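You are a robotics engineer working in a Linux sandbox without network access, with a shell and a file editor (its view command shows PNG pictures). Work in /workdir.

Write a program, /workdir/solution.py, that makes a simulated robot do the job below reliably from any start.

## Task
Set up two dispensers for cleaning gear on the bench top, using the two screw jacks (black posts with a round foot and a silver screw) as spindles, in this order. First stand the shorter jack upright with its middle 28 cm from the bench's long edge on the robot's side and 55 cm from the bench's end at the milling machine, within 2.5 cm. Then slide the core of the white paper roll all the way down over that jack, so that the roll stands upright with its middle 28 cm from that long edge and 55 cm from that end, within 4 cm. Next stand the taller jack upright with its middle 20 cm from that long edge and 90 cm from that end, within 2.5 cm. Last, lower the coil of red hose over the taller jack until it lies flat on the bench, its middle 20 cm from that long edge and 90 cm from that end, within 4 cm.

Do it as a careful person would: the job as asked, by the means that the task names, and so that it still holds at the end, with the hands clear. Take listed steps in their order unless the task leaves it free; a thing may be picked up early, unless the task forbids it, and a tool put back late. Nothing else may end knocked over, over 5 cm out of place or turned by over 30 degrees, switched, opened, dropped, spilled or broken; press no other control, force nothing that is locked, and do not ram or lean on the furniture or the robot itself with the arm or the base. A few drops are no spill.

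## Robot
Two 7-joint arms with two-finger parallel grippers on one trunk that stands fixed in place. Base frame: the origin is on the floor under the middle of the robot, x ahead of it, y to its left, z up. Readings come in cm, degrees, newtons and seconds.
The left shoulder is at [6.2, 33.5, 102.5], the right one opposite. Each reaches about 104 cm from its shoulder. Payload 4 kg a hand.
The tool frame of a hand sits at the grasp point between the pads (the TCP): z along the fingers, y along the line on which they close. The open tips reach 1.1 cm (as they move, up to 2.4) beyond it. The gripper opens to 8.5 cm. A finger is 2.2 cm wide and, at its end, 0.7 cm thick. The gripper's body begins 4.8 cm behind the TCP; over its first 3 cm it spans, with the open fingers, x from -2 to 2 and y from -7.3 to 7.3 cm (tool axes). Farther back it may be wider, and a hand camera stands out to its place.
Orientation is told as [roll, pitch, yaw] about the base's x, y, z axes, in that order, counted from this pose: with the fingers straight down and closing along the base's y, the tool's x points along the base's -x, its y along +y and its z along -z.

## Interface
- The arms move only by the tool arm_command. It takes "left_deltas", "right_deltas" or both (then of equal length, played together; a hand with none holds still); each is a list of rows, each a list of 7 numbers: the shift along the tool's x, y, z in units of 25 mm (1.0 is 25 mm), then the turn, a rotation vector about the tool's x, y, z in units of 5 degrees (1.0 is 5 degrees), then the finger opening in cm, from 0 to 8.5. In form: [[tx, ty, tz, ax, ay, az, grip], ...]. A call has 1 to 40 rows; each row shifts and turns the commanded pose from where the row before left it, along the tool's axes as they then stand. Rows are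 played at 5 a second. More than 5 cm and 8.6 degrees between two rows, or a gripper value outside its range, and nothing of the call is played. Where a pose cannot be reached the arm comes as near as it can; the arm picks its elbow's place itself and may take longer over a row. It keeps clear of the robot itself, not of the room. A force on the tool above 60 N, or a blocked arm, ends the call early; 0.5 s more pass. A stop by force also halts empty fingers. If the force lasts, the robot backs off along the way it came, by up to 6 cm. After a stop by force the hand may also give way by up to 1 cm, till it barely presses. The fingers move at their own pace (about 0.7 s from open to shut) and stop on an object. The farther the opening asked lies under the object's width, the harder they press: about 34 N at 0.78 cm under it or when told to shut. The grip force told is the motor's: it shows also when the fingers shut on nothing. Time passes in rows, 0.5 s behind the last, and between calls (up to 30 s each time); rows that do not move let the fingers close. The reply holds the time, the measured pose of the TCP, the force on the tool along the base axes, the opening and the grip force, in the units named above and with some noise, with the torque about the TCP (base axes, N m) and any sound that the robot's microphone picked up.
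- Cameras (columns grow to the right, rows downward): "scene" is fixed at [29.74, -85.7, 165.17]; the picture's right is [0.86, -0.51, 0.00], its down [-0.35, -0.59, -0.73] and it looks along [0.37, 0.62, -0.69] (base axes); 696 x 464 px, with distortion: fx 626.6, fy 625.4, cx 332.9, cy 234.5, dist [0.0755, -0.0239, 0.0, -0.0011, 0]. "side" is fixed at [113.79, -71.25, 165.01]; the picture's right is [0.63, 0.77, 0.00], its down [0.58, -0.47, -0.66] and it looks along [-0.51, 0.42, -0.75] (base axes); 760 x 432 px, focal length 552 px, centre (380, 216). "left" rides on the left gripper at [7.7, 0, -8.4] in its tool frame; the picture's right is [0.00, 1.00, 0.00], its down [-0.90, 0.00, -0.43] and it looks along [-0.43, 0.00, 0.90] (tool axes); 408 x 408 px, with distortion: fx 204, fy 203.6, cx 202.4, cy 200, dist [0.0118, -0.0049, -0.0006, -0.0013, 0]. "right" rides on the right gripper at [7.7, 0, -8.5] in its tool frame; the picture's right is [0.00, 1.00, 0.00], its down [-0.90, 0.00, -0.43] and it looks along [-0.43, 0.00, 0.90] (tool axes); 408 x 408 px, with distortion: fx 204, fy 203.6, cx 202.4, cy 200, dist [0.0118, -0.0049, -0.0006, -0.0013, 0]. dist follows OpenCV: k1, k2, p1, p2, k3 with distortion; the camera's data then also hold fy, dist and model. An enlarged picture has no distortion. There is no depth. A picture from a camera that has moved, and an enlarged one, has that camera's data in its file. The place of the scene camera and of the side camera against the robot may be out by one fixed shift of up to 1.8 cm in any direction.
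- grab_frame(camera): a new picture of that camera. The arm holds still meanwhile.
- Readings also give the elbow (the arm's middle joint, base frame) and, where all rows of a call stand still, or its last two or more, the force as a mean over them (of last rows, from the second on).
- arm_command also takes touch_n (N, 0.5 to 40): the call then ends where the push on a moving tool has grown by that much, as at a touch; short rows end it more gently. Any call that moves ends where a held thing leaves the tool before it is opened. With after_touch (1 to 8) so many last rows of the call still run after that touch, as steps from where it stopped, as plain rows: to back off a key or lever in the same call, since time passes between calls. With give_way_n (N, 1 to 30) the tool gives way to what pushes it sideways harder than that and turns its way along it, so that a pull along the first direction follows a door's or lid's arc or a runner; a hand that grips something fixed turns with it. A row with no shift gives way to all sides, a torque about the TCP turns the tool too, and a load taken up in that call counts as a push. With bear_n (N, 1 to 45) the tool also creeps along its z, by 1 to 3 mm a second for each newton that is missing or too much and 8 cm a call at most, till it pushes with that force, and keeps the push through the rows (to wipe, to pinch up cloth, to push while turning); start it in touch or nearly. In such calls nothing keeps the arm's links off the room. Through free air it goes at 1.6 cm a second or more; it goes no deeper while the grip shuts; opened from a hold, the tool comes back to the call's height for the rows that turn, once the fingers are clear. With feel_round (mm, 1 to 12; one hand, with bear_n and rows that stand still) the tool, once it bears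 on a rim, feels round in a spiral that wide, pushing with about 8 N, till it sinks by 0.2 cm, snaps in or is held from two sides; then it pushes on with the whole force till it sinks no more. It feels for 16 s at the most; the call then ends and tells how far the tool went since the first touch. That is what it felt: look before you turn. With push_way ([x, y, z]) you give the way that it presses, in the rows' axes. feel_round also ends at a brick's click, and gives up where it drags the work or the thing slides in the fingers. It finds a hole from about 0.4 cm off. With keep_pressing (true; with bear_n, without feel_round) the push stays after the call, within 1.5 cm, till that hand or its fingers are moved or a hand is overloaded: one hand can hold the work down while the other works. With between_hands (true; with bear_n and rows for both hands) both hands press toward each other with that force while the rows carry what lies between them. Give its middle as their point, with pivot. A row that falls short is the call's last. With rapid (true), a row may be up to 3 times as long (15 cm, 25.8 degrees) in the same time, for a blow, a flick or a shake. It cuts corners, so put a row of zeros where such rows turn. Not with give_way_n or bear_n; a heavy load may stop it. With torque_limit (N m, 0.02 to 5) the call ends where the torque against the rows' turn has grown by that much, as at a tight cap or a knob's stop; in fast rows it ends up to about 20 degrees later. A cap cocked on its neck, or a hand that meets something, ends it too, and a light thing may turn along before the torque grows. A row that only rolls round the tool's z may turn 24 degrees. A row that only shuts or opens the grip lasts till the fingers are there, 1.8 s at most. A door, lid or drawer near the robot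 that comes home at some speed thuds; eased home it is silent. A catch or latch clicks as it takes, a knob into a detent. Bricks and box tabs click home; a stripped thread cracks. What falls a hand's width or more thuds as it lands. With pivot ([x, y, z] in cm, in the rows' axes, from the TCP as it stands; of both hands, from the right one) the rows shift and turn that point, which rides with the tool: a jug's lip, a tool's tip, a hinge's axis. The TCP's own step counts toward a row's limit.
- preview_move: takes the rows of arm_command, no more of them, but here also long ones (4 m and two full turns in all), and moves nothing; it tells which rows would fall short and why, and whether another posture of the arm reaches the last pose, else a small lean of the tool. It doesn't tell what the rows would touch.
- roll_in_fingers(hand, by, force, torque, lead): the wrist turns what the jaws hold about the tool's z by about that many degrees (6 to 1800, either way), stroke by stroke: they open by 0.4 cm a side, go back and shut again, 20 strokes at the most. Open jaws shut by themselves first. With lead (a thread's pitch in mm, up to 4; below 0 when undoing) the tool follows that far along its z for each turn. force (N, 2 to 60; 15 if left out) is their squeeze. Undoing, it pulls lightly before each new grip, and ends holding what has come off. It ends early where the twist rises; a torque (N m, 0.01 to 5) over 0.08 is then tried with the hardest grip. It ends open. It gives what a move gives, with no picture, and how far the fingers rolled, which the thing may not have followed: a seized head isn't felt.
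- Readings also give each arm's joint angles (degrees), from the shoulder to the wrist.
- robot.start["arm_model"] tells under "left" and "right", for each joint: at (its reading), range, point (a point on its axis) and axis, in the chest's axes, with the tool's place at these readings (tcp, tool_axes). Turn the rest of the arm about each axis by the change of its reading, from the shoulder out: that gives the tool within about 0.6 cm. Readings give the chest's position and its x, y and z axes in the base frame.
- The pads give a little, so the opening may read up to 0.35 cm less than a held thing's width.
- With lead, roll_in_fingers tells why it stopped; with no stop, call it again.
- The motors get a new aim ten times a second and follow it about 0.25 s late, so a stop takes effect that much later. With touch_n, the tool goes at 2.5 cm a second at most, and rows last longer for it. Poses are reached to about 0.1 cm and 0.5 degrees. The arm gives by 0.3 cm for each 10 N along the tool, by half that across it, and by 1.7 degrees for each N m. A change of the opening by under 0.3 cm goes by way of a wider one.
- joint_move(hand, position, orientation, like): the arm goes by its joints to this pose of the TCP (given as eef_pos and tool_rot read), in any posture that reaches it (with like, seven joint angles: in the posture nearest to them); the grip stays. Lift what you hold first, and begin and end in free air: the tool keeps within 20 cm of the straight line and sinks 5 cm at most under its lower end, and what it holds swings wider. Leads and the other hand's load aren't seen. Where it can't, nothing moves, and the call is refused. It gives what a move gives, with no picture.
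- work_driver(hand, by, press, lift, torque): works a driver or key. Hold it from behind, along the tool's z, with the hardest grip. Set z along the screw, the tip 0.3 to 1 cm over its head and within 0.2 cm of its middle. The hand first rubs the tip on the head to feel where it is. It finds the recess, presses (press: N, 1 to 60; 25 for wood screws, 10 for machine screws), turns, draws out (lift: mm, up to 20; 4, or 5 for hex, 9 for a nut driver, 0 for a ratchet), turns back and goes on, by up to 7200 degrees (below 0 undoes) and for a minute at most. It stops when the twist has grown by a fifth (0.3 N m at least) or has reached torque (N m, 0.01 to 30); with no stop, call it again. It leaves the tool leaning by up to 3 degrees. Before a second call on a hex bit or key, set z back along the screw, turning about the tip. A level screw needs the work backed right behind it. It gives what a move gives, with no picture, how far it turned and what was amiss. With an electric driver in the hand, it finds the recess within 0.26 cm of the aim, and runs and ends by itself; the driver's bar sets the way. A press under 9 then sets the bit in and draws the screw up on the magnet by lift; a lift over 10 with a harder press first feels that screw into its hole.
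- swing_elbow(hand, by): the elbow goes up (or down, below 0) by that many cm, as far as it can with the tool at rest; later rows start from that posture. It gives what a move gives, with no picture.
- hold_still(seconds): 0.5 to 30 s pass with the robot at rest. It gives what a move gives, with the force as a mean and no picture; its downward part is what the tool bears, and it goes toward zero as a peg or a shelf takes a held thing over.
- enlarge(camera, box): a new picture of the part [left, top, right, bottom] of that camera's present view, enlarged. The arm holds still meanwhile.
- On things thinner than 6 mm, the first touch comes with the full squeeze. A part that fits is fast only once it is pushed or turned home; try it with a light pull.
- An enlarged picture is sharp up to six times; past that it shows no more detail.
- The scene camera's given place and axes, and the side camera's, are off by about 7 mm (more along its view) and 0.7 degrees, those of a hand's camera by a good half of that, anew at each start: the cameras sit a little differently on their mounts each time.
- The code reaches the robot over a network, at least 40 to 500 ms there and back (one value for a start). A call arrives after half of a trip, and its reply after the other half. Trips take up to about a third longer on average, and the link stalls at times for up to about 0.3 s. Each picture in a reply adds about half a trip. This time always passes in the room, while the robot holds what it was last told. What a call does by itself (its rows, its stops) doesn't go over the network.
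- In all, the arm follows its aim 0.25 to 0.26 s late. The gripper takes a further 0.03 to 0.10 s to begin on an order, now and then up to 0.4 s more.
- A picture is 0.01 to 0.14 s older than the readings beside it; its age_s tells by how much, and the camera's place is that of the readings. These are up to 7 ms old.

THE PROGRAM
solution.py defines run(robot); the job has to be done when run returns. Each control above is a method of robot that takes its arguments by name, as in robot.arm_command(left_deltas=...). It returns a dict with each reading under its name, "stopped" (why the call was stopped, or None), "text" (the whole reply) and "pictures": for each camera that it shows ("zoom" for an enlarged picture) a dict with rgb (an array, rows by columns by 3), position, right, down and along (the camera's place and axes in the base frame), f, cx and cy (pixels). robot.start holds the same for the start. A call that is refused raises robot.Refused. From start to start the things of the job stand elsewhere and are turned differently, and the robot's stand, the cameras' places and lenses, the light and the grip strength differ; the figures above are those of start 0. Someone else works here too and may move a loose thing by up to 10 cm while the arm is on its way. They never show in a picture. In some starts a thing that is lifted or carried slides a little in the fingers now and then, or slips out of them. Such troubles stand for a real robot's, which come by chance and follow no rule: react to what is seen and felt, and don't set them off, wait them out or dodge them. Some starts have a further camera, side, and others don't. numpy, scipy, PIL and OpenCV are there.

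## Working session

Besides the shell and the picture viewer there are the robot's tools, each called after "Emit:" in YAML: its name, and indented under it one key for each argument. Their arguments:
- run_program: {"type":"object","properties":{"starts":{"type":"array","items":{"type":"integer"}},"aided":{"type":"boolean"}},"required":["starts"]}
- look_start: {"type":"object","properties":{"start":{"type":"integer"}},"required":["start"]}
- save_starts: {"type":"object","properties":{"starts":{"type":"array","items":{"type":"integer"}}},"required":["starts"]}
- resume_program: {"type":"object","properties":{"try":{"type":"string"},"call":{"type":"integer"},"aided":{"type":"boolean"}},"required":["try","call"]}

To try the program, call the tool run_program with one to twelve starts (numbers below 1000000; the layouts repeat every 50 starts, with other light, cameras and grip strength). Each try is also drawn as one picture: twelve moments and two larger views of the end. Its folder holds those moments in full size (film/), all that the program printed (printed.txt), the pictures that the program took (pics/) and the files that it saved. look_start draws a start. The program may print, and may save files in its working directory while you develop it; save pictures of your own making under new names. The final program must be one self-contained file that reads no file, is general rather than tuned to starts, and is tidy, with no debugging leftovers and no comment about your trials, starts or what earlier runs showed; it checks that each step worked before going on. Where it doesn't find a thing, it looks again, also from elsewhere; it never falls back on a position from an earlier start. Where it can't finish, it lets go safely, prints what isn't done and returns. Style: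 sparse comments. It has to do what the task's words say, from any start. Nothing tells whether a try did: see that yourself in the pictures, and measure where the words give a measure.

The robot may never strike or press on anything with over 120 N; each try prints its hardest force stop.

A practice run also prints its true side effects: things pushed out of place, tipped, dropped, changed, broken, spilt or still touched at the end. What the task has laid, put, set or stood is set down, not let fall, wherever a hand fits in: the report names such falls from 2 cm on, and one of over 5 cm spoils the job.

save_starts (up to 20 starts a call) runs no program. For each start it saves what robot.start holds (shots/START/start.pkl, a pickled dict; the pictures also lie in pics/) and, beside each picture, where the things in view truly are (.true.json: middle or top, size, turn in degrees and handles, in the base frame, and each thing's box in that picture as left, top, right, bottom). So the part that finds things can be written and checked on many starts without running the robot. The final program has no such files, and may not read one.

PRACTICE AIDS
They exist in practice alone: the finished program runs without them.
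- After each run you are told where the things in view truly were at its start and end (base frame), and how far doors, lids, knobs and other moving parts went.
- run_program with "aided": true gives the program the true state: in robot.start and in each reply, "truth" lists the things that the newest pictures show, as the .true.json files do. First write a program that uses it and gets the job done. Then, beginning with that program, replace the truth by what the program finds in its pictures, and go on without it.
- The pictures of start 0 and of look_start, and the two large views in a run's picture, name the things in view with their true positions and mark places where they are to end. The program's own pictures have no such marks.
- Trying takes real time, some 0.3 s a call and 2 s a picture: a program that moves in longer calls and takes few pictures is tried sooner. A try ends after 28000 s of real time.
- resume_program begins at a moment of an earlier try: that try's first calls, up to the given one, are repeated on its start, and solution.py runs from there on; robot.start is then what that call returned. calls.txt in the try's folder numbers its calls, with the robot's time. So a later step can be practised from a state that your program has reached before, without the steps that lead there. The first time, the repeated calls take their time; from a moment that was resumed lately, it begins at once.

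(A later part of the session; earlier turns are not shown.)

```bash
cd /workdir && ls . dev src runs && cat src/a_vision.py
```

```text
.:
dev
pics
runs
shots
solution.py
src
start0

dev:
geo.py
kin.py
m.png
mlib.py
mont.py
offl.py
showrun.py
summ.py
t1.py
t2.py
t3.py
t4.py
truth.py

runs:
004_start1
005_start32
006_start1
007_start1
008_start1
009_start32
009_start35
009_start7
009_start9
010_start24
010_start34
010_start46
010_start7

src:
a_vision.py
"""Sets up two dispensers: a paper roll on the short screw jack, a hose coil on the tall one.

Lengths are in cm and angles in degrees, in the base frame, unless named otherwise.
"""
import copy

import cv2
import numpy as np
from scipy import ndimage
from scipy.spatial.transform import Rotation

BENCH_Z = 72.0
UP = np.array([0.0, 0.0, 1.0])


def unit(v):
    v = np.asarray(v, float)
    return v / np.maximum(np.linalg.norm(v, axis=-1, keepdims=True), 1e-9)


def turn(rotvec):
    return Rotation.from_rotvec(rotvec, degrees=True).as_matrix()


def heading(azimuth):
    return turn(azimuth * UP)[:, 0]


def azimuth_of(v):
    return float(np.degrees(np.arctan2(v[1], v[0])))


def flat_distance(a, b):
    return float(np.linalg.norm(np.asarray(a)[:2] - np.asarray(b)[:2]))


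# ---------------------------------------------------------------- shapes

# How the colour changes across an outline, going outward.
BRIGHTER = np.full(3, 1 / 3)
DARKER = -BRIGHTER
LESS_RED = np.array([-1.0, 0.5, 0.5])
ANY_CHANGE = np.zeros(3)


class Lathe:
    """A solid of revolution about its z axis.

    skin: (height, radius) corners of the part whose outline is looked for.
    rings: (bottom, top, inner radius, outer radius) pieces that fill the whole solid.
    """

    def __init__(self, skin, rings, tint, spacing, bore=None):
        self.skin = np.array(skin, float)
        self.rings = np.array(rings, float)
        self.tint, self.spacing, self.bore = tint, spacing, bore
        self.height = self.rings[:, 1].max()
        self.radius = self.rings[:, 3].max()

    def gap(self, points):
        r = np.hypot(points[..., 0], points[..., 1])[..., None]
        h = points[..., 2:]
        bottom, top, inner, outer = self.rings.T
        dr = np.maximum(r - outer, np.where(inner > 0, inner - r, -np.inf))
        dh = np.maximum(bottom - h, h - top)
        outside = np.hypot(np.maximum(dr, 0), np.maximum(dh, 0))
        return (outside + np.minimum(np.maximum(dr, dh), 0)).min(-1)

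    def outline(self, eye):
        """Rows of point, tangent, outward direction and tint of the outline seen from eye."""
        far, bearing = np.hypot(eye[0], eye[1]), np.arctan2(eye[1], eye[0])
        steps = np.diff(self.skin, axis=0)
        normals = unit(np.c_[-steps[:, 1], steps[:, 0]])
        rows = []

        def add(h, r, phi, normal, slope, tint):
            h, r, phi = np.broadcast_arrays(h, r, phi + bearing)
            out = np.c_[np.cos(phi), np.sin(phi), 0 * phi]
            along = np.cross(UP, out) if slope is None else slope[0] * UP + slope[1] * out
            rows.append(np.c_[out * r[:, None] + np.outer(h, UP), along,
                              normal[0] * UP + normal[1] * out, np.tile(tint, (len(h), 1))])

        def circle(r, spacing):
            return np.linspace(0, 2 * np.pi, int(2 * np.pi * r / spacing), endpoint=False)

        for i, ((h, r), step, normal) in enumerate(zip(self.skin, steps, normals)):
            if abs(normal[1]) > 0.05:
                cos = (r - normal[0] / normal[1] * (eye[2] - h)) / max(far, 1e-6)
                count = max(1, int(np.hypot(*step) / self.spacing))
                share = (np.arange(count) + 0.5) / count
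                for side in (-1, 1) if abs(cos) < 0.98 else ():
                    add(h + share * step[0], r + share * step[1], side * np.arccos(cos),
                        normal, unit(step), self.tint)
            before = normals[i - 1]
            if i and before[0] * normal[1] - before[1] * normal[0] < 0:
                phi = circle(r, self.spacing)
                facing = [n[1] * (far * np.cos(phi) - r) + n[0] * (eye[2] - h) for n in (before, normal)]
                add(h, r, phi[facing[0] * facing[1] < 0], unit(before + normal), None, self.tint)
        for h, side in ((0, -1), (self.height, 1)) if self.bore else ():
            if side * (eye[2] - h) > 0.2 * far:
                add(h, self.bore, circle(self.bore, 0.4), (0, -1), None, DARKER)
        return np.vstack(rows).reshape(-1, 4, 3)


class BenchTop:
    """The bench's near corner at the mill: x runs along that end, y along the long edge."""

    @staticmethod
    def outline(eye):
        long_edge = [[(0, y, 0), (0, 1, 0), (-1, 0, 0), DARKER] for y in np.arange(20, 135, 2.0)]
        end = [[(x, 0, 0), (1, 0, 0), (0, -1, 0), BRIGHTER] for x in np.arange(10, 52, 1.0)]
        # From a steep view the mill's control panel hides the end.
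        return np.array(long_edge * (eye[0] > 0).item() + end * (eye[2] < 0.85 * eye[1]).item(),
                        float).reshape(-1, 4, 3)


def jack_shape(post, height):
    skin = [(0, 0), (0, 2.8), (1.45, 2.8), (2.65, 1.7), (post, 1.5)]
    rings = [(0, 1.6, 0, 2.8), (1.6, 2.2, 0, 2.1), (0, post, 0, 1.55),
             (post, height, 0, 0.8), (height - 2, height, 0, 1.35)]
    return Lathe(skin, rings, BRIGHTER, 0.7)


SHAPES = {
    "short jack": jack_shape(7.15, 13.0),
    "tall jack": jack_shape(12.1, 22.0),
    "roll": Lathe([(0, 0), (0, 5.6), (23, 5.6), (23, 0)], [(0, 23, 2.03, 5.6)], ANY_CHANGE, 1.0, bore=2.07),
    "hose": Lathe([(0, 11), (0, 12.1), (0.7, 12.6), (5.5, 12.6), (6.2, 12.1), (6.2, 10.1), (5.5, 9.6),
                   (0.7, 9.6), (0, 10.1), (0, 11)], [(0.3, 6.2, 9.7, 12.5)], LESS_RED, 1.5),
}

# Expected error of x, y, z, the turns about x, y, z and the squash; zero keeps one fixed.
STANDING = (3, 3, 0, 0, 0, 0, 0)
LYING = (3, 3, 0, 0, 0, 15, 0)
LOOSE = (2, 2, 2, 8, 8, 0, 0)
PINCHED = (1, 1, 1, 4, 4, 0, 0.1)
MOUNT_ERROR = np.array([0.4, 0.4, 0.4, 0.4, 0.4, 0.4])


class Thing:
    """A shape with the middle of its foot at pos, its axes being the columns of rot."""

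    def __init__(self, shape, pos, rot=None, freedom=STANDING):
        self.shape = shape
        self.pos = np.array(pos, float)
        self.rot = np.eye(3) if rot is None else rot
        self.freedom = np.array(freedom, float)
        self.pinch = None
        self.squash = 0.0

    @property
    def axis(self):
        return self.rot[:, 2]

    @property
    def top(self):
        return self.pos + self.shape.height * self.axis

    @property
    def middle(self):
        return (self.pos + self.top) / 2

    @property
    def lean(self):
        return float(np.degrees(np.arccos(np.clip(self.axis[2], -1, 1))))

    def shifted(self, change):
        other = copy.copy(self)
        other.pos = self.pos + change[:3]
        other.rot = turn(change[3:6]) @ self.rot
        other.squash = self.squash + change[6]
        return other

    def appearance(self):
        """The map from shape to world as seen: a pinched roll looks flattened toward the pinch."""
        if self.pinch is None:
            return self.rot, self.pos
        point, way = self.pinch
        flatten = np.eye(3) - self.squash * np.outer(way, way)
        return flatten @ self.rot, point + flatten @ (self.pos - point)

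    def gap(self, points):
        return self.shape.gap((points - self.pos) @ self.rot)

    def covers(self, points):
        matrix, origin = self.appearance()
        return self.shape.gap((points - origin) @ np.linalg.inv(matrix).T) < -0.1


# ---------------------------------------------------------------- pictures

class View:
    """A picture of a hand camera; mount is that camera's measured error, shared by its pictures."""

    def __init__(self, picture, mount, opening):
        self.image = cv2.GaussianBlur(picture["rgb"].astype(np.float32), (0, 0), 0.6)
        u, _, vt = np.linalg.svd(np.array([picture[k] for k in ("right", "down", "along")], float).T)
        self.axes = u @ vt
        self.place = np.array(picture["position"], float)
        self.focal = np.array([picture["f"], picture.get("fy", picture["f"])], float)
        self.centre = np.array([picture["cx"], picture["cy"]]) - 0.5
        self.dist = picture.get("dist", np.zeros(5))
        self.mount, self.opening = mount, opening

    @property
    def eye(self):
        return self.place + self.axes @ self.mount[:3]

    def local(self, points, change=0.0):
        mount = self.mount + change
        return ((points - self.place) @ self.axes - mount[:3]) @ turn(mount[3:])

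    def project(self, points, change=0.0):
        p = self.local(points, change)
        x, y = (np.clip(p[..., i] / np.maximum(p[..., 2], 1e-3), -1.5, 1.5) for i in (0, 1))
        k1, k2, p1, p2, k3 = self.dist
        r2 = x * x + y * y
        radial = 1 + r2 * (k1 + r2 * (k2 + r2 * k3))
        return np.stack([x * radial + 2 * p1 * x * y + p2 * (r2 + 2 * x * x),
                         y * radial + 2 * p2 * x * y + p1 * (r2 + 2 * y * y)], -1) * self.focal + self.centre

    def shows(self, points):
        """Whether the points are in the picture and clear of the hand's own fingers."""
        p, px = self.local(points), self.project(points)
        x, y = (p[..., i] / np.maximum(p[..., 2], 1e-3) for i in (0, 1))
        between = np.abs(x) < (self.opening / 2 - 0.6) / 12.5
        free = (y < 0.08) | (between & (y < 0.6))
        inside = ((px > 3) & (px < np.array(self.image.shape[1::-1]) - 4)).all(-1)
        return (p[..., 2] > 3) & inside & free

    def colours(self, px):
        flat = px.reshape(-1, px.shape[-2], 2).astype(np.float32)
        out = cv2.remap(self.image, flat, None, cv2.INTER_LINEAR, borderMode=cv2.BORDER_REPLICATE)
        return out.reshape(px.shape[:-1] + (3,))


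def contrast(inner, outer, tints):
    """The colour change of the expected kind, against the local brightness."""
    change = outer - inner
    signed = (change * tints).sum(-1)
    return np.where(tints.any(-1), signed, np.linalg.norm(change, axis=-1) / np.sqrt(3))


class Trace:
    """The part of a thing's outline that one view should show."""

    def __init__(self, thing, view, others=(), clip=True):
        matrix, origin = thing.appearance()
        rows = thing.shape.outline(np.linalg.solve(matrix, view.eye - origin))
        points = rows[:, 0] @ matrix.T + origin
        keep = view.shows(points) if clip else np.ones(len(points), bool)
        sight = points[:, None] + unit(view.eye - points)[:, None] * np.geomspace(0.6, 45, 36)[:, None]
        for other in (thing, *others):
            if isinstance(other.shape, Lathe):
                keep &= ~other.covers(sight).any(1)
        rows, self.points = rows[keep], points[keep]
        self.local, self.tints, self.view = rows[:, 0], rows[:, 3], view
        self.px = view.project(self.points)
        along, out = (view.project(self.points + 0.01 * rows[:, i] @ matrix.T) - self.px for i in (1, 2))
        normals = unit(along[:, ::-1] * [1, -1])
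        self.normals = normals * np.where((normals * out).sum(1) < 0, -1, 1)[:, None]
        self.scale = view.focal[0] / np.maximum(view.local(self.points)[:, 2], 3)

    def find_edges(self, reach):
        """Per point, the offset in pixels of the best edge within reach, and whether there is one."""
        width = np.maximum(reach * self.scale, 2.0)[:, None]
        half = int(min(width.max(), 60)) + 2
        offsets = np.arange(-half, half + 1.0)
        line = self.px[:, None] + offsets[:, None] * self.normals[:, None]
        sideways = (self.normals[:, ::-1] * [1, -1])[:, None]
        colours = sum(self.view.colours(line + k * sideways) for k in (-1.2, 0, 1.2)) / 3
        strength = contrast(colours[:, :-2], colours[:, 2:], self.tints[:, None])
        before, here, after = strength[:, :-2], strength[:, 1:-1], strength[:, 2:]
        offsets = offsets[2:-2]
        peak = (here >= before) & (here > after) & (np.abs(offsets) <= width)
        best = np.argmax(peak * here * np.exp(-(offsets / width) ** 2), axis=1)
        pick = np.arange(len(best)), best
        bend = np.minimum(before[pick] - 2 * here[pick] + after[pick], -1e-6)
        found = peak[pick] & (here[pick] > 2.5 + 0.035 * colours[:, half].mean(-1))
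        return offsets[best] + np.clip(0.5 * (before[pick] - after[pick]) / bend, -0.5, 0.5), found

    def misfit(self, thing, edges, change=0.0):
        matrix, origin = thing.appearance()
        px = self.view.project(self.local @ matrix.T + origin, change)
        return ((px - self.px) * self.normals).sum(1) - edges


def fit(things, views, others=(), reaches=(1.5, 1.0, 0.6, 0.35, 0.25), mounts=(), mount_error=MOUNT_ERROR):
    """Moves the things, and the given camera mounts, until the outlines lie on the pictures' edges."""
    spread = np.concatenate([t.freedom for t in things] + [mount_error] * len(mounts))
    total = np.zeros(len(spread))
    for reach in reaches:
        groups = []
        for i, thing in enumerate(things):
            for view in views:
                trace = Trace(thing, view, [t for t in (*things, *others) if t is not thing])
                if len(trace.px) < 4:
                    continue
                edges, found = trace.find_edges(reach)
                jacobian = np.zeros((len(edges), len(spread)))
                for k in np.flatnonzero(thing.freedom):
                    jacobian[:, 7 * i + k] = trace.misfit(thing.shifted(1e-3 * np.eye(7)[k]), 0) / 1e-3
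                for m, mount in enumerate(mounts):
                    for k in range(6) if mount is view.mount else ():
                        column = 7 * len(things) + 6 * m + k
                        jacobian[:, column] = trace.misfit(thing, 0, 1e-3 * np.eye(6)[k]) / 1e-3
                rough = 0.4 * trace.scale if thing.shape is SHAPES["hose"] else 0.03 * trace.scale
                noise = np.hypot(0.6, rough)
                limit = np.maximum(0.3 * reach * trace.scale, noise)
                groups.append(np.c_[jacobian * spread, edges, noise, limit][found])
        if not groups:
            return
        rows = np.vstack(groups)
        jacobian, (edges, noise, limit) = rows[:, :-3], rows[:, -3:].T
        step = np.zeros(len(spread))
        for softness in (4, 2, 1, 1, 1, 1):
            weight = 1 / (1 + ((jacobian @ step - edges) / (softness * limit)) ** 2) ** 2 / noise ** 2
            normal = jacobian.T @ (jacobian * weight[:, None]) + np.eye(len(spread))
            step = np.linalg.solve(normal, jacobian.T @ (weight * edges) - total)
        total += step
        step *= spread
        for i, thing in enumerate(things):
            vars(thing).update(vars(thing.shifted(step[7 * i:7 * i + 7])))
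        for mount, change in zip(mounts, step[7 * len(things):].reshape(-1, 6)):
            mount += change


def support(thing, views, others=()):
    """The share of the thing's outline that the pictures bear out."""
    hits, count = 0, 12
    slack = 0.6 if thing.shape is SHAPES["hose"] else 0.15
    for view in views:
        trace = Trace(thing, view, others)
        if len(trace.px):
            edges, found = trace.find_edges(2.5 * slack)
            hits += np.sum(found & (np.abs(edges) < np.maximum(slack * trace.scale, 1.0)))
            count += len(edges)
    return hits / count


def likeness(thing, views, shifts, band, others=()):
    """Per view, the summed outline contrast and the count of points seen, for the thing at each shift."""
    sums = np.zeros((2, len(views), len(shifts)))
    for i, view in enumerate(views):
        trace = Trace(thing, view, others, clip=False)
        points = trace.points + shifts[:, None]
        seen = view.shows(points)
        if not seen.any():
            continue
        px = view.project(points)
        across = trace.normals * np.maximum(band * trace.scale, 1.5)[:, None]
        inner, outer = view.colours(px - across), view.colours(px + across)
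        level = 0.2 * (inner + outer).mean(-1) + 8
        score = np.tanh(contrast(inner, outer, trace.tints) / level)
        if not trace.tints.any(-1).all():
            # Paper is bright and even, whatever lies behind it.
            bright = inner.mean(-1) / np.percentile(view.image[::4, ::4].mean(-1), 70)
            score = np.where(trace.tints.any(-1), 2 * score, score * np.clip(3 * bright - 1.8, -1, 1))
        sums[:, i] = (score * seen).sum(1), seen.sum(1)
    return sums


def candidates(model, views, low, high, others=(), step=0.7, count=4):
    """The likeliest places, between the corners low and high, for a thing posed like model."""
    size = int(round(10 / step))
    cell = np.stack(np.meshgrid(*[(np.arange(size) - (size - 1) / 2) * step] * 2, [0], indexing="ij"), -1)
    xs, ys = (np.arange(low[i], high[i], size * step) + size * step / 2 for i in (0, 1))
    maps = np.zeros((2, len(views), len(xs) * size, len(ys) * size))
    for i, x in enumerate(xs):
        for j, y in enumerate(ys):
            thing = model.shifted(np.r_[[x, y] - model.middle[:2], np.zeros(5)])
            maps[:, :, i * size:(i + 1) * size, j * size:(j + 1) * size] = likeness(
                thing, views, cell.reshape(-1, 3), max(0.6, 0.7 * step)).reshape(2, -1, size, size)
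    score = sum(ndimage.maximum_filter(m, 3) + m for m in maps[0]) / 2 / (maps[1].sum(0) + 25)
    found = []
    for i, j in sorted(np.argwhere(score == ndimage.maximum_filter(score, 7)), key=lambda ij: -score[tuple(ij)]):
        place = np.array(low[:2]) + (np.array([i, j]) + 0.5) * step
        thing = model.shifted(np.r_[place - model.middle[:2], np.zeros(5)])
        if all(flat_distance(thing.middle, other.middle) > 4 or other.shape.rings[0, 2] > 0 or
               thing.shape.rings[0, 2] > 0 for other in others):
            found.append((score[i, j], thing))
        if len(found) == count:
            break
    return found


def find_bench(views):
    """The bench's corner: first the long edge, then the nearest line that passes for its end."""
    bench = Thing(BenchTop, (52, -80, BENCH_Z), freedom=(3, 3, 0, 0, 0, 3, 0))

    def profile(shifts, which):
        total, count = np.zeros(len(shifts)), 20.0
        for view in views:
            trace = Trace(bench, view, clip=False)
            mine = trace.local[:, which] == 0
            if mine.any():
                points = trace.points[mine] + shifts[:, None]
                px, across, seen = view.project(points), 2.0 * trace.normals[mine], view.shows(points)
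                inner, outer = view.colours(px - across), view.colours(px + across)
                score = np.tanh(contrast(inner, outer, trace.tints[mine]) / (0.1 * (inner + outer).mean(-1) + 5))
                total += ndimage.maximum_filter((score * seen).sum(1), 5) + (score * seen).sum(1)
                count = count + 2 * seen.sum(1)
        return total / count

    offsets = np.arange(-20, 20, 0.25)
    bench.pos[0] += offsets[np.argmax(profile(np.outer(offsets, [1, 0, 0]), 0))]
    score = profile(np.outer(offsets, [0, 1, 0]), 1)
    peaks = (score == ndimage.maximum_filter(score, 15)) & (score >= 0.8 * score.max())
    if score.max() < 0.2:
        return None
    bench.pos[1] += offsets[peaks].max()
    return bench
```

```bash
cd /workdir && cat dev/mlib.py dev/t4.py dev/offl.py dev/truth.py dev/geo.py dev/mont.py
```

```text
import numpy as np, time, pickle
from scipy.spatial.transform import Rotation as Rot
R0=np.diag([-1.,1,-1])
SH={'left':np.array([6.2,33.5,102.5]),'right':np.array([6.2,-33.5,102.5])}
np.set_printoptions(precision=2,suppress=True,linewidth=200)
def ori(az,tilt,flip=True):
    R=Rot.from_euler('z',az,degrees=True).as_matrix()@Rot.from_euler('y',-tilt,degrees=True).as_matrix()@R0
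    return R@np.diag([-1.,-1,1]) if flip else R
def rows_to(p,R,p1,R1,g,v=4.5,w=8):
    rv=Rot.from_matrix(R.T@R1).as_rotvec()
    n=max(1,int(np.ceil(max(np.linalg.norm(p1-p)/v,np.degrees(np.linalg.norm(rv))/w))))
    rows=[];Rc=R
    for i in range(n):
        rows.append([*(Rc.T@(p1-p)/n/2.5),*(np.degrees(rv)/n/5),g]); Rc=Rc@Rot.from_rotvec(rv/n).as_matrix()
    return [[float(x) for x in r] for r in rows]
class B:
    def __init__(s,robot):
        s.robot=robot; s.r=robot.start; s.g={h:(8.5 if s.r[h+'_finger_force']<3 else 0.) for h in SH}
    def pose(s,h):
        return np.array(s.r[h+'_eef_pos'],float), Rot.from_euler('xyz',s.r[h+'_tool_rot'],degrees=True).as_matrix()@R0
    def say(s,h,tag):
        r=s.r; print(f"{tag:8s} t{r['t']} {h} p{r[h+'_eef_pos']} r{r[h+'_tool_rot']} F{r.get(h+'_mean force',r[h+'_ft_force'])} T{r[h+'_ft_torque']} w{r[h+'_grip_width']} f{r[h+'_finger_force']} q{np.round(r[h+'_joint angles']).astype(int)} e{np.round(r[h+'_elbow'])} {r['stopped'] or ''}",[k for k in r if not k.startswith(('left_','right_','chest','right j','left j')) and k not in('t','text','stopped','pictures','truth')])
    def go(s,h,p1,R1=None,g=None,v=4.5,w=8,tag='go',**kw):
        if g is not None: s.g[h]=g
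        p,R=s.pose(h); R1=R if R1 is None else R1
        rows=rows_to(p,R,np.array(p1,float),R1,s.g[h],v,w)
        for i in range(0,len(rows),40):
            s.r=s.robot.arm_command(**{h+'_deltas':rows[i:i+40]},**kw)
            if s.r['stopped']: break
        s.say(h,tag)
    def grip(s,h,g):
        s.g[h]=g; s.r=s.robot.arm_command(**{h+'_deltas':[[0,0,0,0,0,0,g]]*3}); s.say(h,'grip')
    def still(s,h,t=1):
        s.r=s.robot.hold_still(seconds=t); s.say(h,'still')
    def jm(s,h,p,R,like=None):
        e=Rot.from_matrix(R@R0).as_euler('xyz',degrees=True)
        kw={'like':list(map(float,like))} if like is not None else {}
        s.r=s.robot.joint_move(hand=h,position=[float(x) for x in p],orientation=[float(x) for x in e],**kw); s.say(h,'jm')
    def truth(s,cams=('scene',)):
        T={}
        for c in cams:
            q=s.robot.grab_frame(camera=c); T.update(parse(q['truth']))
        return T
def parse(tr):
    T={}
    if isinstance(tr,dict): tr=tr.get('things',tr)
    for t in tr:
        n=t['name']
        if n=='screw jack': n='tall' if max(t['size'])>10 else 'short'
        T[{'paper towel roll':'roll','coiled hose':'hose','steel bench top':'bench'}.get(n,n)]=t
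    return T
def azto(h,p): d=np.array(p)[:2]-SH[h][:2]; return np.degrees(np.arctan2(d[1],d[0]))
def mintilt(h,p,lim=71.5):
    for t in range(0,80):
        if np.linalg.norm(np.array(p)-30.95*ori(azto(h,p),t)[:,2]-SH[h])<lim: return t
    return 80
_log=open('log.txt','w')
def print(*a): _log.write(' '.join(map(str,a))+'\n'); _log.flush()
def run(robot):
    b=B(robot)
    for h in SH:
        p,R=b.pose(h); b.go(h,[p[0],p[1],112])
    p,R=b.pose('right')
    if p[1]<-45: b.go('right',[36,-42,114])
    b.jm('right',[57,-28,115],ori(0,18),[0,20,0,75,0,70,0])
    b.jm('left',[57,22,115],ori(0,18),[0,20,0,75,0,70,0])
    b.still('left',.5)
    robot.grab_frame(camera='right');robot.grab_frame(camera='left')
    b.go('left',[66,14,110],ori(-42,50)); b.still('left',.5); robot.grab_frame(camera='left')
    b.go('left',[55,38,115],ori(0,15))
    b.go('right',[64,-20,112],ori(32,48)); b.still('left',.5); robot.grab_frame(camera='right')
    b.go('right',[68,-27,112],ori(-15,50)); b.still('left',.5); robot.grab_frame(camera='right')
    b.go('right',[66,-26,101],ori(-48,58)); b.still('left',.5); robot.grab_frame(camera='right')
    robot.enlarge(camera='right',box=[110,30,400,230])
import sys,glob,time; sys.path.insert(0,'/workdir/dev')
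exec(open('/workdir/src/a_vision.py').read())
from geo import loadpic; from truth import truth; from mont import mont, save
np.set_printoptions(precision=2,suppress=True,linewidth=200)
def draw(view,things,k=2):
    im=cv2.resize(view.image.clip(0,255).astype('uint8'),None,fx=k,fy=k,interpolation=cv2.INTER_CUBIC)
    for t in things:
        tr=Trace(t,view,[o for o in things if o is not t])
        if not len(tr.px): continue
        e,f=tr.find_edges(0.4)
        for p,ee,ff,s in zip(tr.px,e,f,tr.scale):
            ok=ff and abs(ee)<max(1,0.15*s)
            cv2.circle(im,tuple(int(round(x)) for x in (p+.5)*k-.5),1,(0,255,0) if ok else (255,0,255),-1)
    return im
def survey(views,mounts,T,verbose=False):
    bench=find_bench(views); b0=bench.pos[:2]-T['bench']
    lo=bench.pos[:2]+[0,15]; hi=bench.pos[:2]+[65,135]
    things={}; info=''
    for n in ['hose','roll','tall jack','short jack']:
        c=candidates(Thing(SHAPES[n],(0,0,72)),views,lo,hi,list(things.values()),step=1.0 if n=='hose' else .7)
        things[n]=c[0][1]; info+=f" {n[:4]} {c[0][0]:.2f}/{c[1][0]:.2f}"
    fit([bench,*things.values()],views,mounts=list(mounts.values()),reaches=(2,1.5,1,.6,.4,.25,.25))
    return bench,things,info,b0
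if __name__=='__main__':
  for r in sorted(glob.glob('/workdir/runs/'+sys.argv[1]+'*')):
    s=int(r.split('start')[1]); T=truth(s); t0=time.time()
    mounts={h:np.zeros(6) for h in('left','right')}
    views=[View(loadpic(f),mounts[f.split('_')[-1][:-4]],8.5) for f in sorted(glob.glob(r+'/pics/*.png')) if '/000' not in f and 'zoom' not in f]
    bench,things,info,b0=survey(views,mounts,T)
    print(s,f'{time.time()-t0:.1f}s',info,'b0',b0,'bench',bench.pos[:2]-T['bench'],f'{azimuth_of(bench.rot[:,0]):.2f}')
    print('   ',' '.join(f"{n[:4]} {t.pos[:2]-T[n.split()[0]]} {support(t,views,[o for o in things.values() if o is not t]):.2f}" for n,t in things.items()),mounts['left'],mounts['right'])
    if len(sys.argv)>2 and s==int(sys.argv[2]): save('/workdir/dev/m.png',mont([(i,draw(v,[bench,*things.values()])[:560]) for i,v in enumerate(views)],2,816,560))
import glob,json,numpy as np
def truth(s):
    s%=50; th={}
    for f in glob.glob(f'/workdir/shots/{s}/pics/*.true.json'):
        for t in json.load(open(f))['things']:
            n=t['name']
            if n=='screw jack': n='tall' if t['size'][2]>10 else 'short'
            n={'paper towel roll':'roll','coiled hose':'hose','steel bench top':'bench'}.get(n,n)
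            if n in('tall','short','roll','hose'): th[n]=np.array(t['centre'][:2])
            if n=='bench': th[n]=np.array(t['top'][:2])-[26.5,82.8]
    if s==36: th['bench']=np.array([50,-77.8])
    return th
import numpy as np, json, cv2
def loadpic(path):
    d=json.load(open(path.replace('.png','.json'))); d={k:(np.array(v) if isinstance(v,list) else v) for k,v in d.items()}
    d['rgb']=np.ascontiguousarray(cv2.imread(path)[...,::-1]); return d
def KD(p):
    K=np.array([[p['f'],0,p['cx']],[0,p.get('fy',p['f']),p['cy']],[0,0,1.]]); return K,np.array(p.get('dist',np.zeros(5)),float)
def ray(p,uv):
    K,D=KD(p); n=cv2.undistortPoints(np.array(uv,float).reshape(-1,1,2),K,D).reshape(-1,2)
    return n[:,:1]*p['right']+n[:,1:]*p['down']+p['along']
def onz(p,uv,z):
    d=ray(p,uv); return p['position']+d*((z-p['position'][2])/d[:,2:])
def proj(p,X):
    X=np.array(X,float).reshape(-1,3)-p['position']; C=np.c_[X@p['right'],X@p['down'],X@p['along']]
    K,D=KD(p); return cv2.projectPoints(C,np.zeros(3),np.zeros(3),K,D)[0].reshape(-1,2)
import pickle, sys, numpy as np, cv2
def load(s): return pickle.load(open(f'/workdir/shots/{s}/start.pkl','rb'))
def mont(ims, cols, w, h):
    rows=(len(ims)+cols-1)//cols
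    M=np.zeros((rows*h,cols*w,3),np.uint8)
    for i,(lab,im) in enumerate(ims):
        k=min(w/im.shape[1],h/im.shape[0])
        r=cv2.resize(im,None,fx=k,fy=k,interpolation=cv2.INTER_AREA if k<1 else cv2.INTER_CUBIC)[:h,:w].copy()
        cv2.putText(r,str(lab),(4,16),0,0.55,(255,255,0),2)
        M[i//cols*h:i//cols*h+r.shape[0], i%cols*w:i%cols*w+r.shape[1]]=r
    return M
def save(p,im): cv2.imwrite(p,np.ascontiguousarray(im[...,::-1]))
if __name__=='__main__':
    cam=sys.argv[1]; ss=[int(x) for x in sys.argv[2:]]
    save('/workdir/dev/m.png',mont([(s,load(s)['pictures'][cam]['rgb']) for s in ss],3,620,420))
```

```bash
cd /workdir && cat dev/t1.py dev/kin.py dev/showrun.py && python3 dev/offl.py 010 7
```

```text
def run(robot):
    b=B(robot); T=parse(robot.start['truth']); 
    bx,by,_=T['bench']['top']; ex=bx-26.5; ey=by-82.8
    G1=np.array([ex+28,ey+55]); G2=np.array([ex+20,ey+90])
    b.go('right',[45,-33,108]); b.go('left',[45,33,108])
    b.jm('right',[45,-33,110],ori(0,30),[0,20,0,100,0,30,-90])
    b.jm('left',[45,25,110],ori(0,30),[0,20,0,100,0,30,90])
    robot.grab_frame(camera='right');robot.grab_frame(camera='left')
    b.go('right',[56,-42,102],ori(-60,35)); robot.grab_frame(camera='right')
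    h='right'; c=np.array(T['short']['centre'][:2]); R=ori(azto(h,c),20)
    p=np.r_[c,83.2]
    b.go(h,p-12*R[:,2],R); robot.grab_frame(camera='right')
    b.go(h,p,R,v=2); b.grip(h,0); b.go(h,p+[0,0,3],v=1.5); b.still(h); robot.grab_frame(camera='right')
    b.go(h,np.r_[G1,86.2],ori(azto(h,G1),20),v=2.5)
    b.go(h,np.r_[G1,82],v=1,touch_n=3); b.still(h); b.grip(h,8.5)
    p,R=b.pose(h); b.go(h,p-14*R[:,2]+[0,0,5])
    T=b.truth(); print(T['short'])
    c=np.array(T['roll']['centre'][:2]); az=azto(h,c); th=max(30,mintilt(h,np.r_[c,95])); R=ori(az,th); print('tilt',th)
    side=R[:,1]*np.sign(-R[1,1])
    t=np.radians(th); d=1.9; L=d*np.tan(t)+min(d/np.tan(t),2.2*np.cos(t))
    fw=np.array([np.cos(np.radians(az)),np.sin(np.radians(az)),0]); up=np.array([np.cos(t)*fw[0],np.cos(t)*fw[1],np.sin(t)])
    corner=np.r_[c,95-d]+fw*(d*np.tan(t)-L/2)
    p=corner+1.1*up-2.15*R[:,2]+side*3.4
    b.go(h,p+[0,0,8]-3*fw,R,g=5.6); robot.grab_frame(camera='right')
    b.go(h,p-3.5*R[:,2]); b.go(h,p-3.5*R[:,2],R);b.go(h,p,R,v=1,touch_n=3); robot.grab_frame(camera='right')
    b.grip(h,0); robot.grab_frame(camera='right'); print(b.truth()['roll'])
    b.go(h,p+[0,0,2],v=1); b.still(h); print(b.truth()['roll'])
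    robot.enlarge(camera='scene',box=[250,250,500,464])
    off=R.T@(p-np.r_[c,95]); R2=ori(azto(h,G1),th); q=np.r_[G1,95+15]+R2@off
    b.go(h,p+[-6,0,15],v=2); b.go(h,q,R2,v=2); b.still(h); T=b.truth(); print(T['roll'],T['short'])
    robot.grab_frame(camera='right'); robot.grab_frame(camera='side')
    b.go(h,q-[0,0,16],v=0.5,touch_n=3); b.still(h);T=b.truth(); print(T['roll'],T['short'])
    b.grip(h,5.6); p,R=b.pose(h); b.go(h,p-5*R[:,2],v=1); b.go(h,[45,-33,110]);T=b.truth(); print(T['roll'],T['short'])
    h='left'; c=np.array(T['tall']['centre'][:2]); R=ori(azto(h,c),15); p=np.r_[c,92.2]
    b.go(h,p-12*R[:,2],R); robot.grab_frame(camera=h)
    b.go(h,p,R,v=2); b.grip(h,0); b.go(h,p+[0,0,3],v=1.5); b.still(h); robot.grab_frame(camera=h)
    b.go(h,np.r_[G2,95.2],ori(azto(h,G2),15),v=2.5)
    b.go(h,np.r_[G2,91],v=1,touch_n=3); b.still(h); b.grip(h,8.5)
    p,R=b.pose(h); b.go(h,p-12*R[:,2]); T=b.truth(); print(T['tall'])
    c=np.array(T['hose']['centre'][:2]); R=ori(90,0); p=np.r_[c-[11,0],75.6]
    b.go(h,p+[0,0,25],R); robot.grab_frame(camera=h); b.go(h,p+[0,0,6]); b.go(h,p,v=1,touch_n=5); b.grip(h,0)
    b.go(h,p+[0,0,6],v=1.5); b.still(h); print(b.truth()['hose']); robot.grab_frame(camera=h)
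    b.go(h,p+[0,0,27],v=2.5); b.go(h,np.r_[G2-[11,0],102.6],v=2.5); b.still(h); print(b.truth()['hose'])
    b.go(h,np.r_[G2-[11,0],80],v=2.5); b.go(h,np.r_[G2-[11,0],74.6],v=1,touch_n=12); b.still(h); b.grip(h,8.5); 
    p,R=b.pose(h); b.go(h,p+[0,0,25]); print(b.truth()['hose'])
import numpy as np, pickle
from scipy.spatial.transform import Rotation as Rot
d=pickle.load(open('/workdir/shots/0/start.pkl','rb'))
for h in ['left','right']:
    m=d['arm_model'][h]; P=np.array(m['point']); print(np.linalg.norm(np.diff(P,axis=0),axis=1), np.linalg.norm(P[3]-P[1]), np.linalg.norm(P[5]-P[3]), np.linalg.norm(np.array(m['tcp'])-P[5]))
import sys,glob; sys.path.insert(0,'/workdir/dev')
from mont import *
run=glob.glob('/workdir/runs/'+sys.argv[1]+'*')[0]; cols=int(sys.argv[2]); w=int(sys.argv[3])
fs=sorted(glob.glob(run+'/pics/*.png'))
fs=[f for f in fs if any(k in f.split('/')[-1] for k in sys.argv[4:]) and not f.split('/')[-1].startswith('000')]
save('/workdir/dev/m.png',mont([(f.split('/')[-1][:-4],cv2.imread(f)[...,::-1]) for f in fs],cols,w,w))
24 22.9s  hose 0.45/0.13 roll 0.89/0.41 tall 0.56/0.45 shor 0.50/0.48 b0 [0.5  0.05] bench [0.76 0.06] 0.01
    hose [ 0.08 -0.36] 0.59 roll [ 0.33 -0.04] 0.92 tall [ 19.44 -19.74] 0.61 shor [-18.99  19.23] 0.68 [-0.78 -0.16  0.68  0.26 -0.18 -0.09] [ 0.22 -0.01 -0.69 -0.09  0.04  0.45]
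34 21.5s  hose 0.46/0.10 roll 0.95/0.34 tall 0.54/0.49 shor 0.48/0.42 b0 [ 0.   -0.45] bench [0.68 0.27] 0.15
    hose [0.53 0.05] 0.59 roll [-0.02 -0.13] 0.95 tall [ 20.42 -34.3 ] 0.63 shor [-20.42  34.14] 0.64 [ 0.07 -0.23  0.06 -0.46 -0.14  0.2 ] [-0.01  0.03  0.87  0.49 -0.29  0.08]
46 22.7s  hose 0.29/0.12 roll 0.80/0.40 tall 0.53/0.46 shor 0.59/0.44 b0 [0.  0.3] bench [0.28 0.45] -0.17
    hose [-0.02 -0.27] 0.57 roll [0.09 0.16] 0.88 tall [-0.03  0.23] 0.72 shor [-0.07  0.05] 0.68 [-0.72 -0.06 -0.52 -0.01 -0.03 -0.08] [ 0.31 -0.06  0.89 -0.17 -0.14 -0.01]
7 25.1s  hose 0.47/0.10 roll 0.92/0.38 tall 0.64/0.55 shor 0.65/0.47 b0 [ 0.5  -0.45] bench [0.46 0.27] -0.03
    hose [-0.16 -0.16] 0.65 roll [0.24 0.04] 0.87 tall [-0.07  0.12] 0.75 shor [0.01 0.18] 0.73 [-0.5   0.31 -0.19 -0.19 -0.14  0.35] [ 0.31  0.2  -0.14  0.05 -0.03 -0.25]
```

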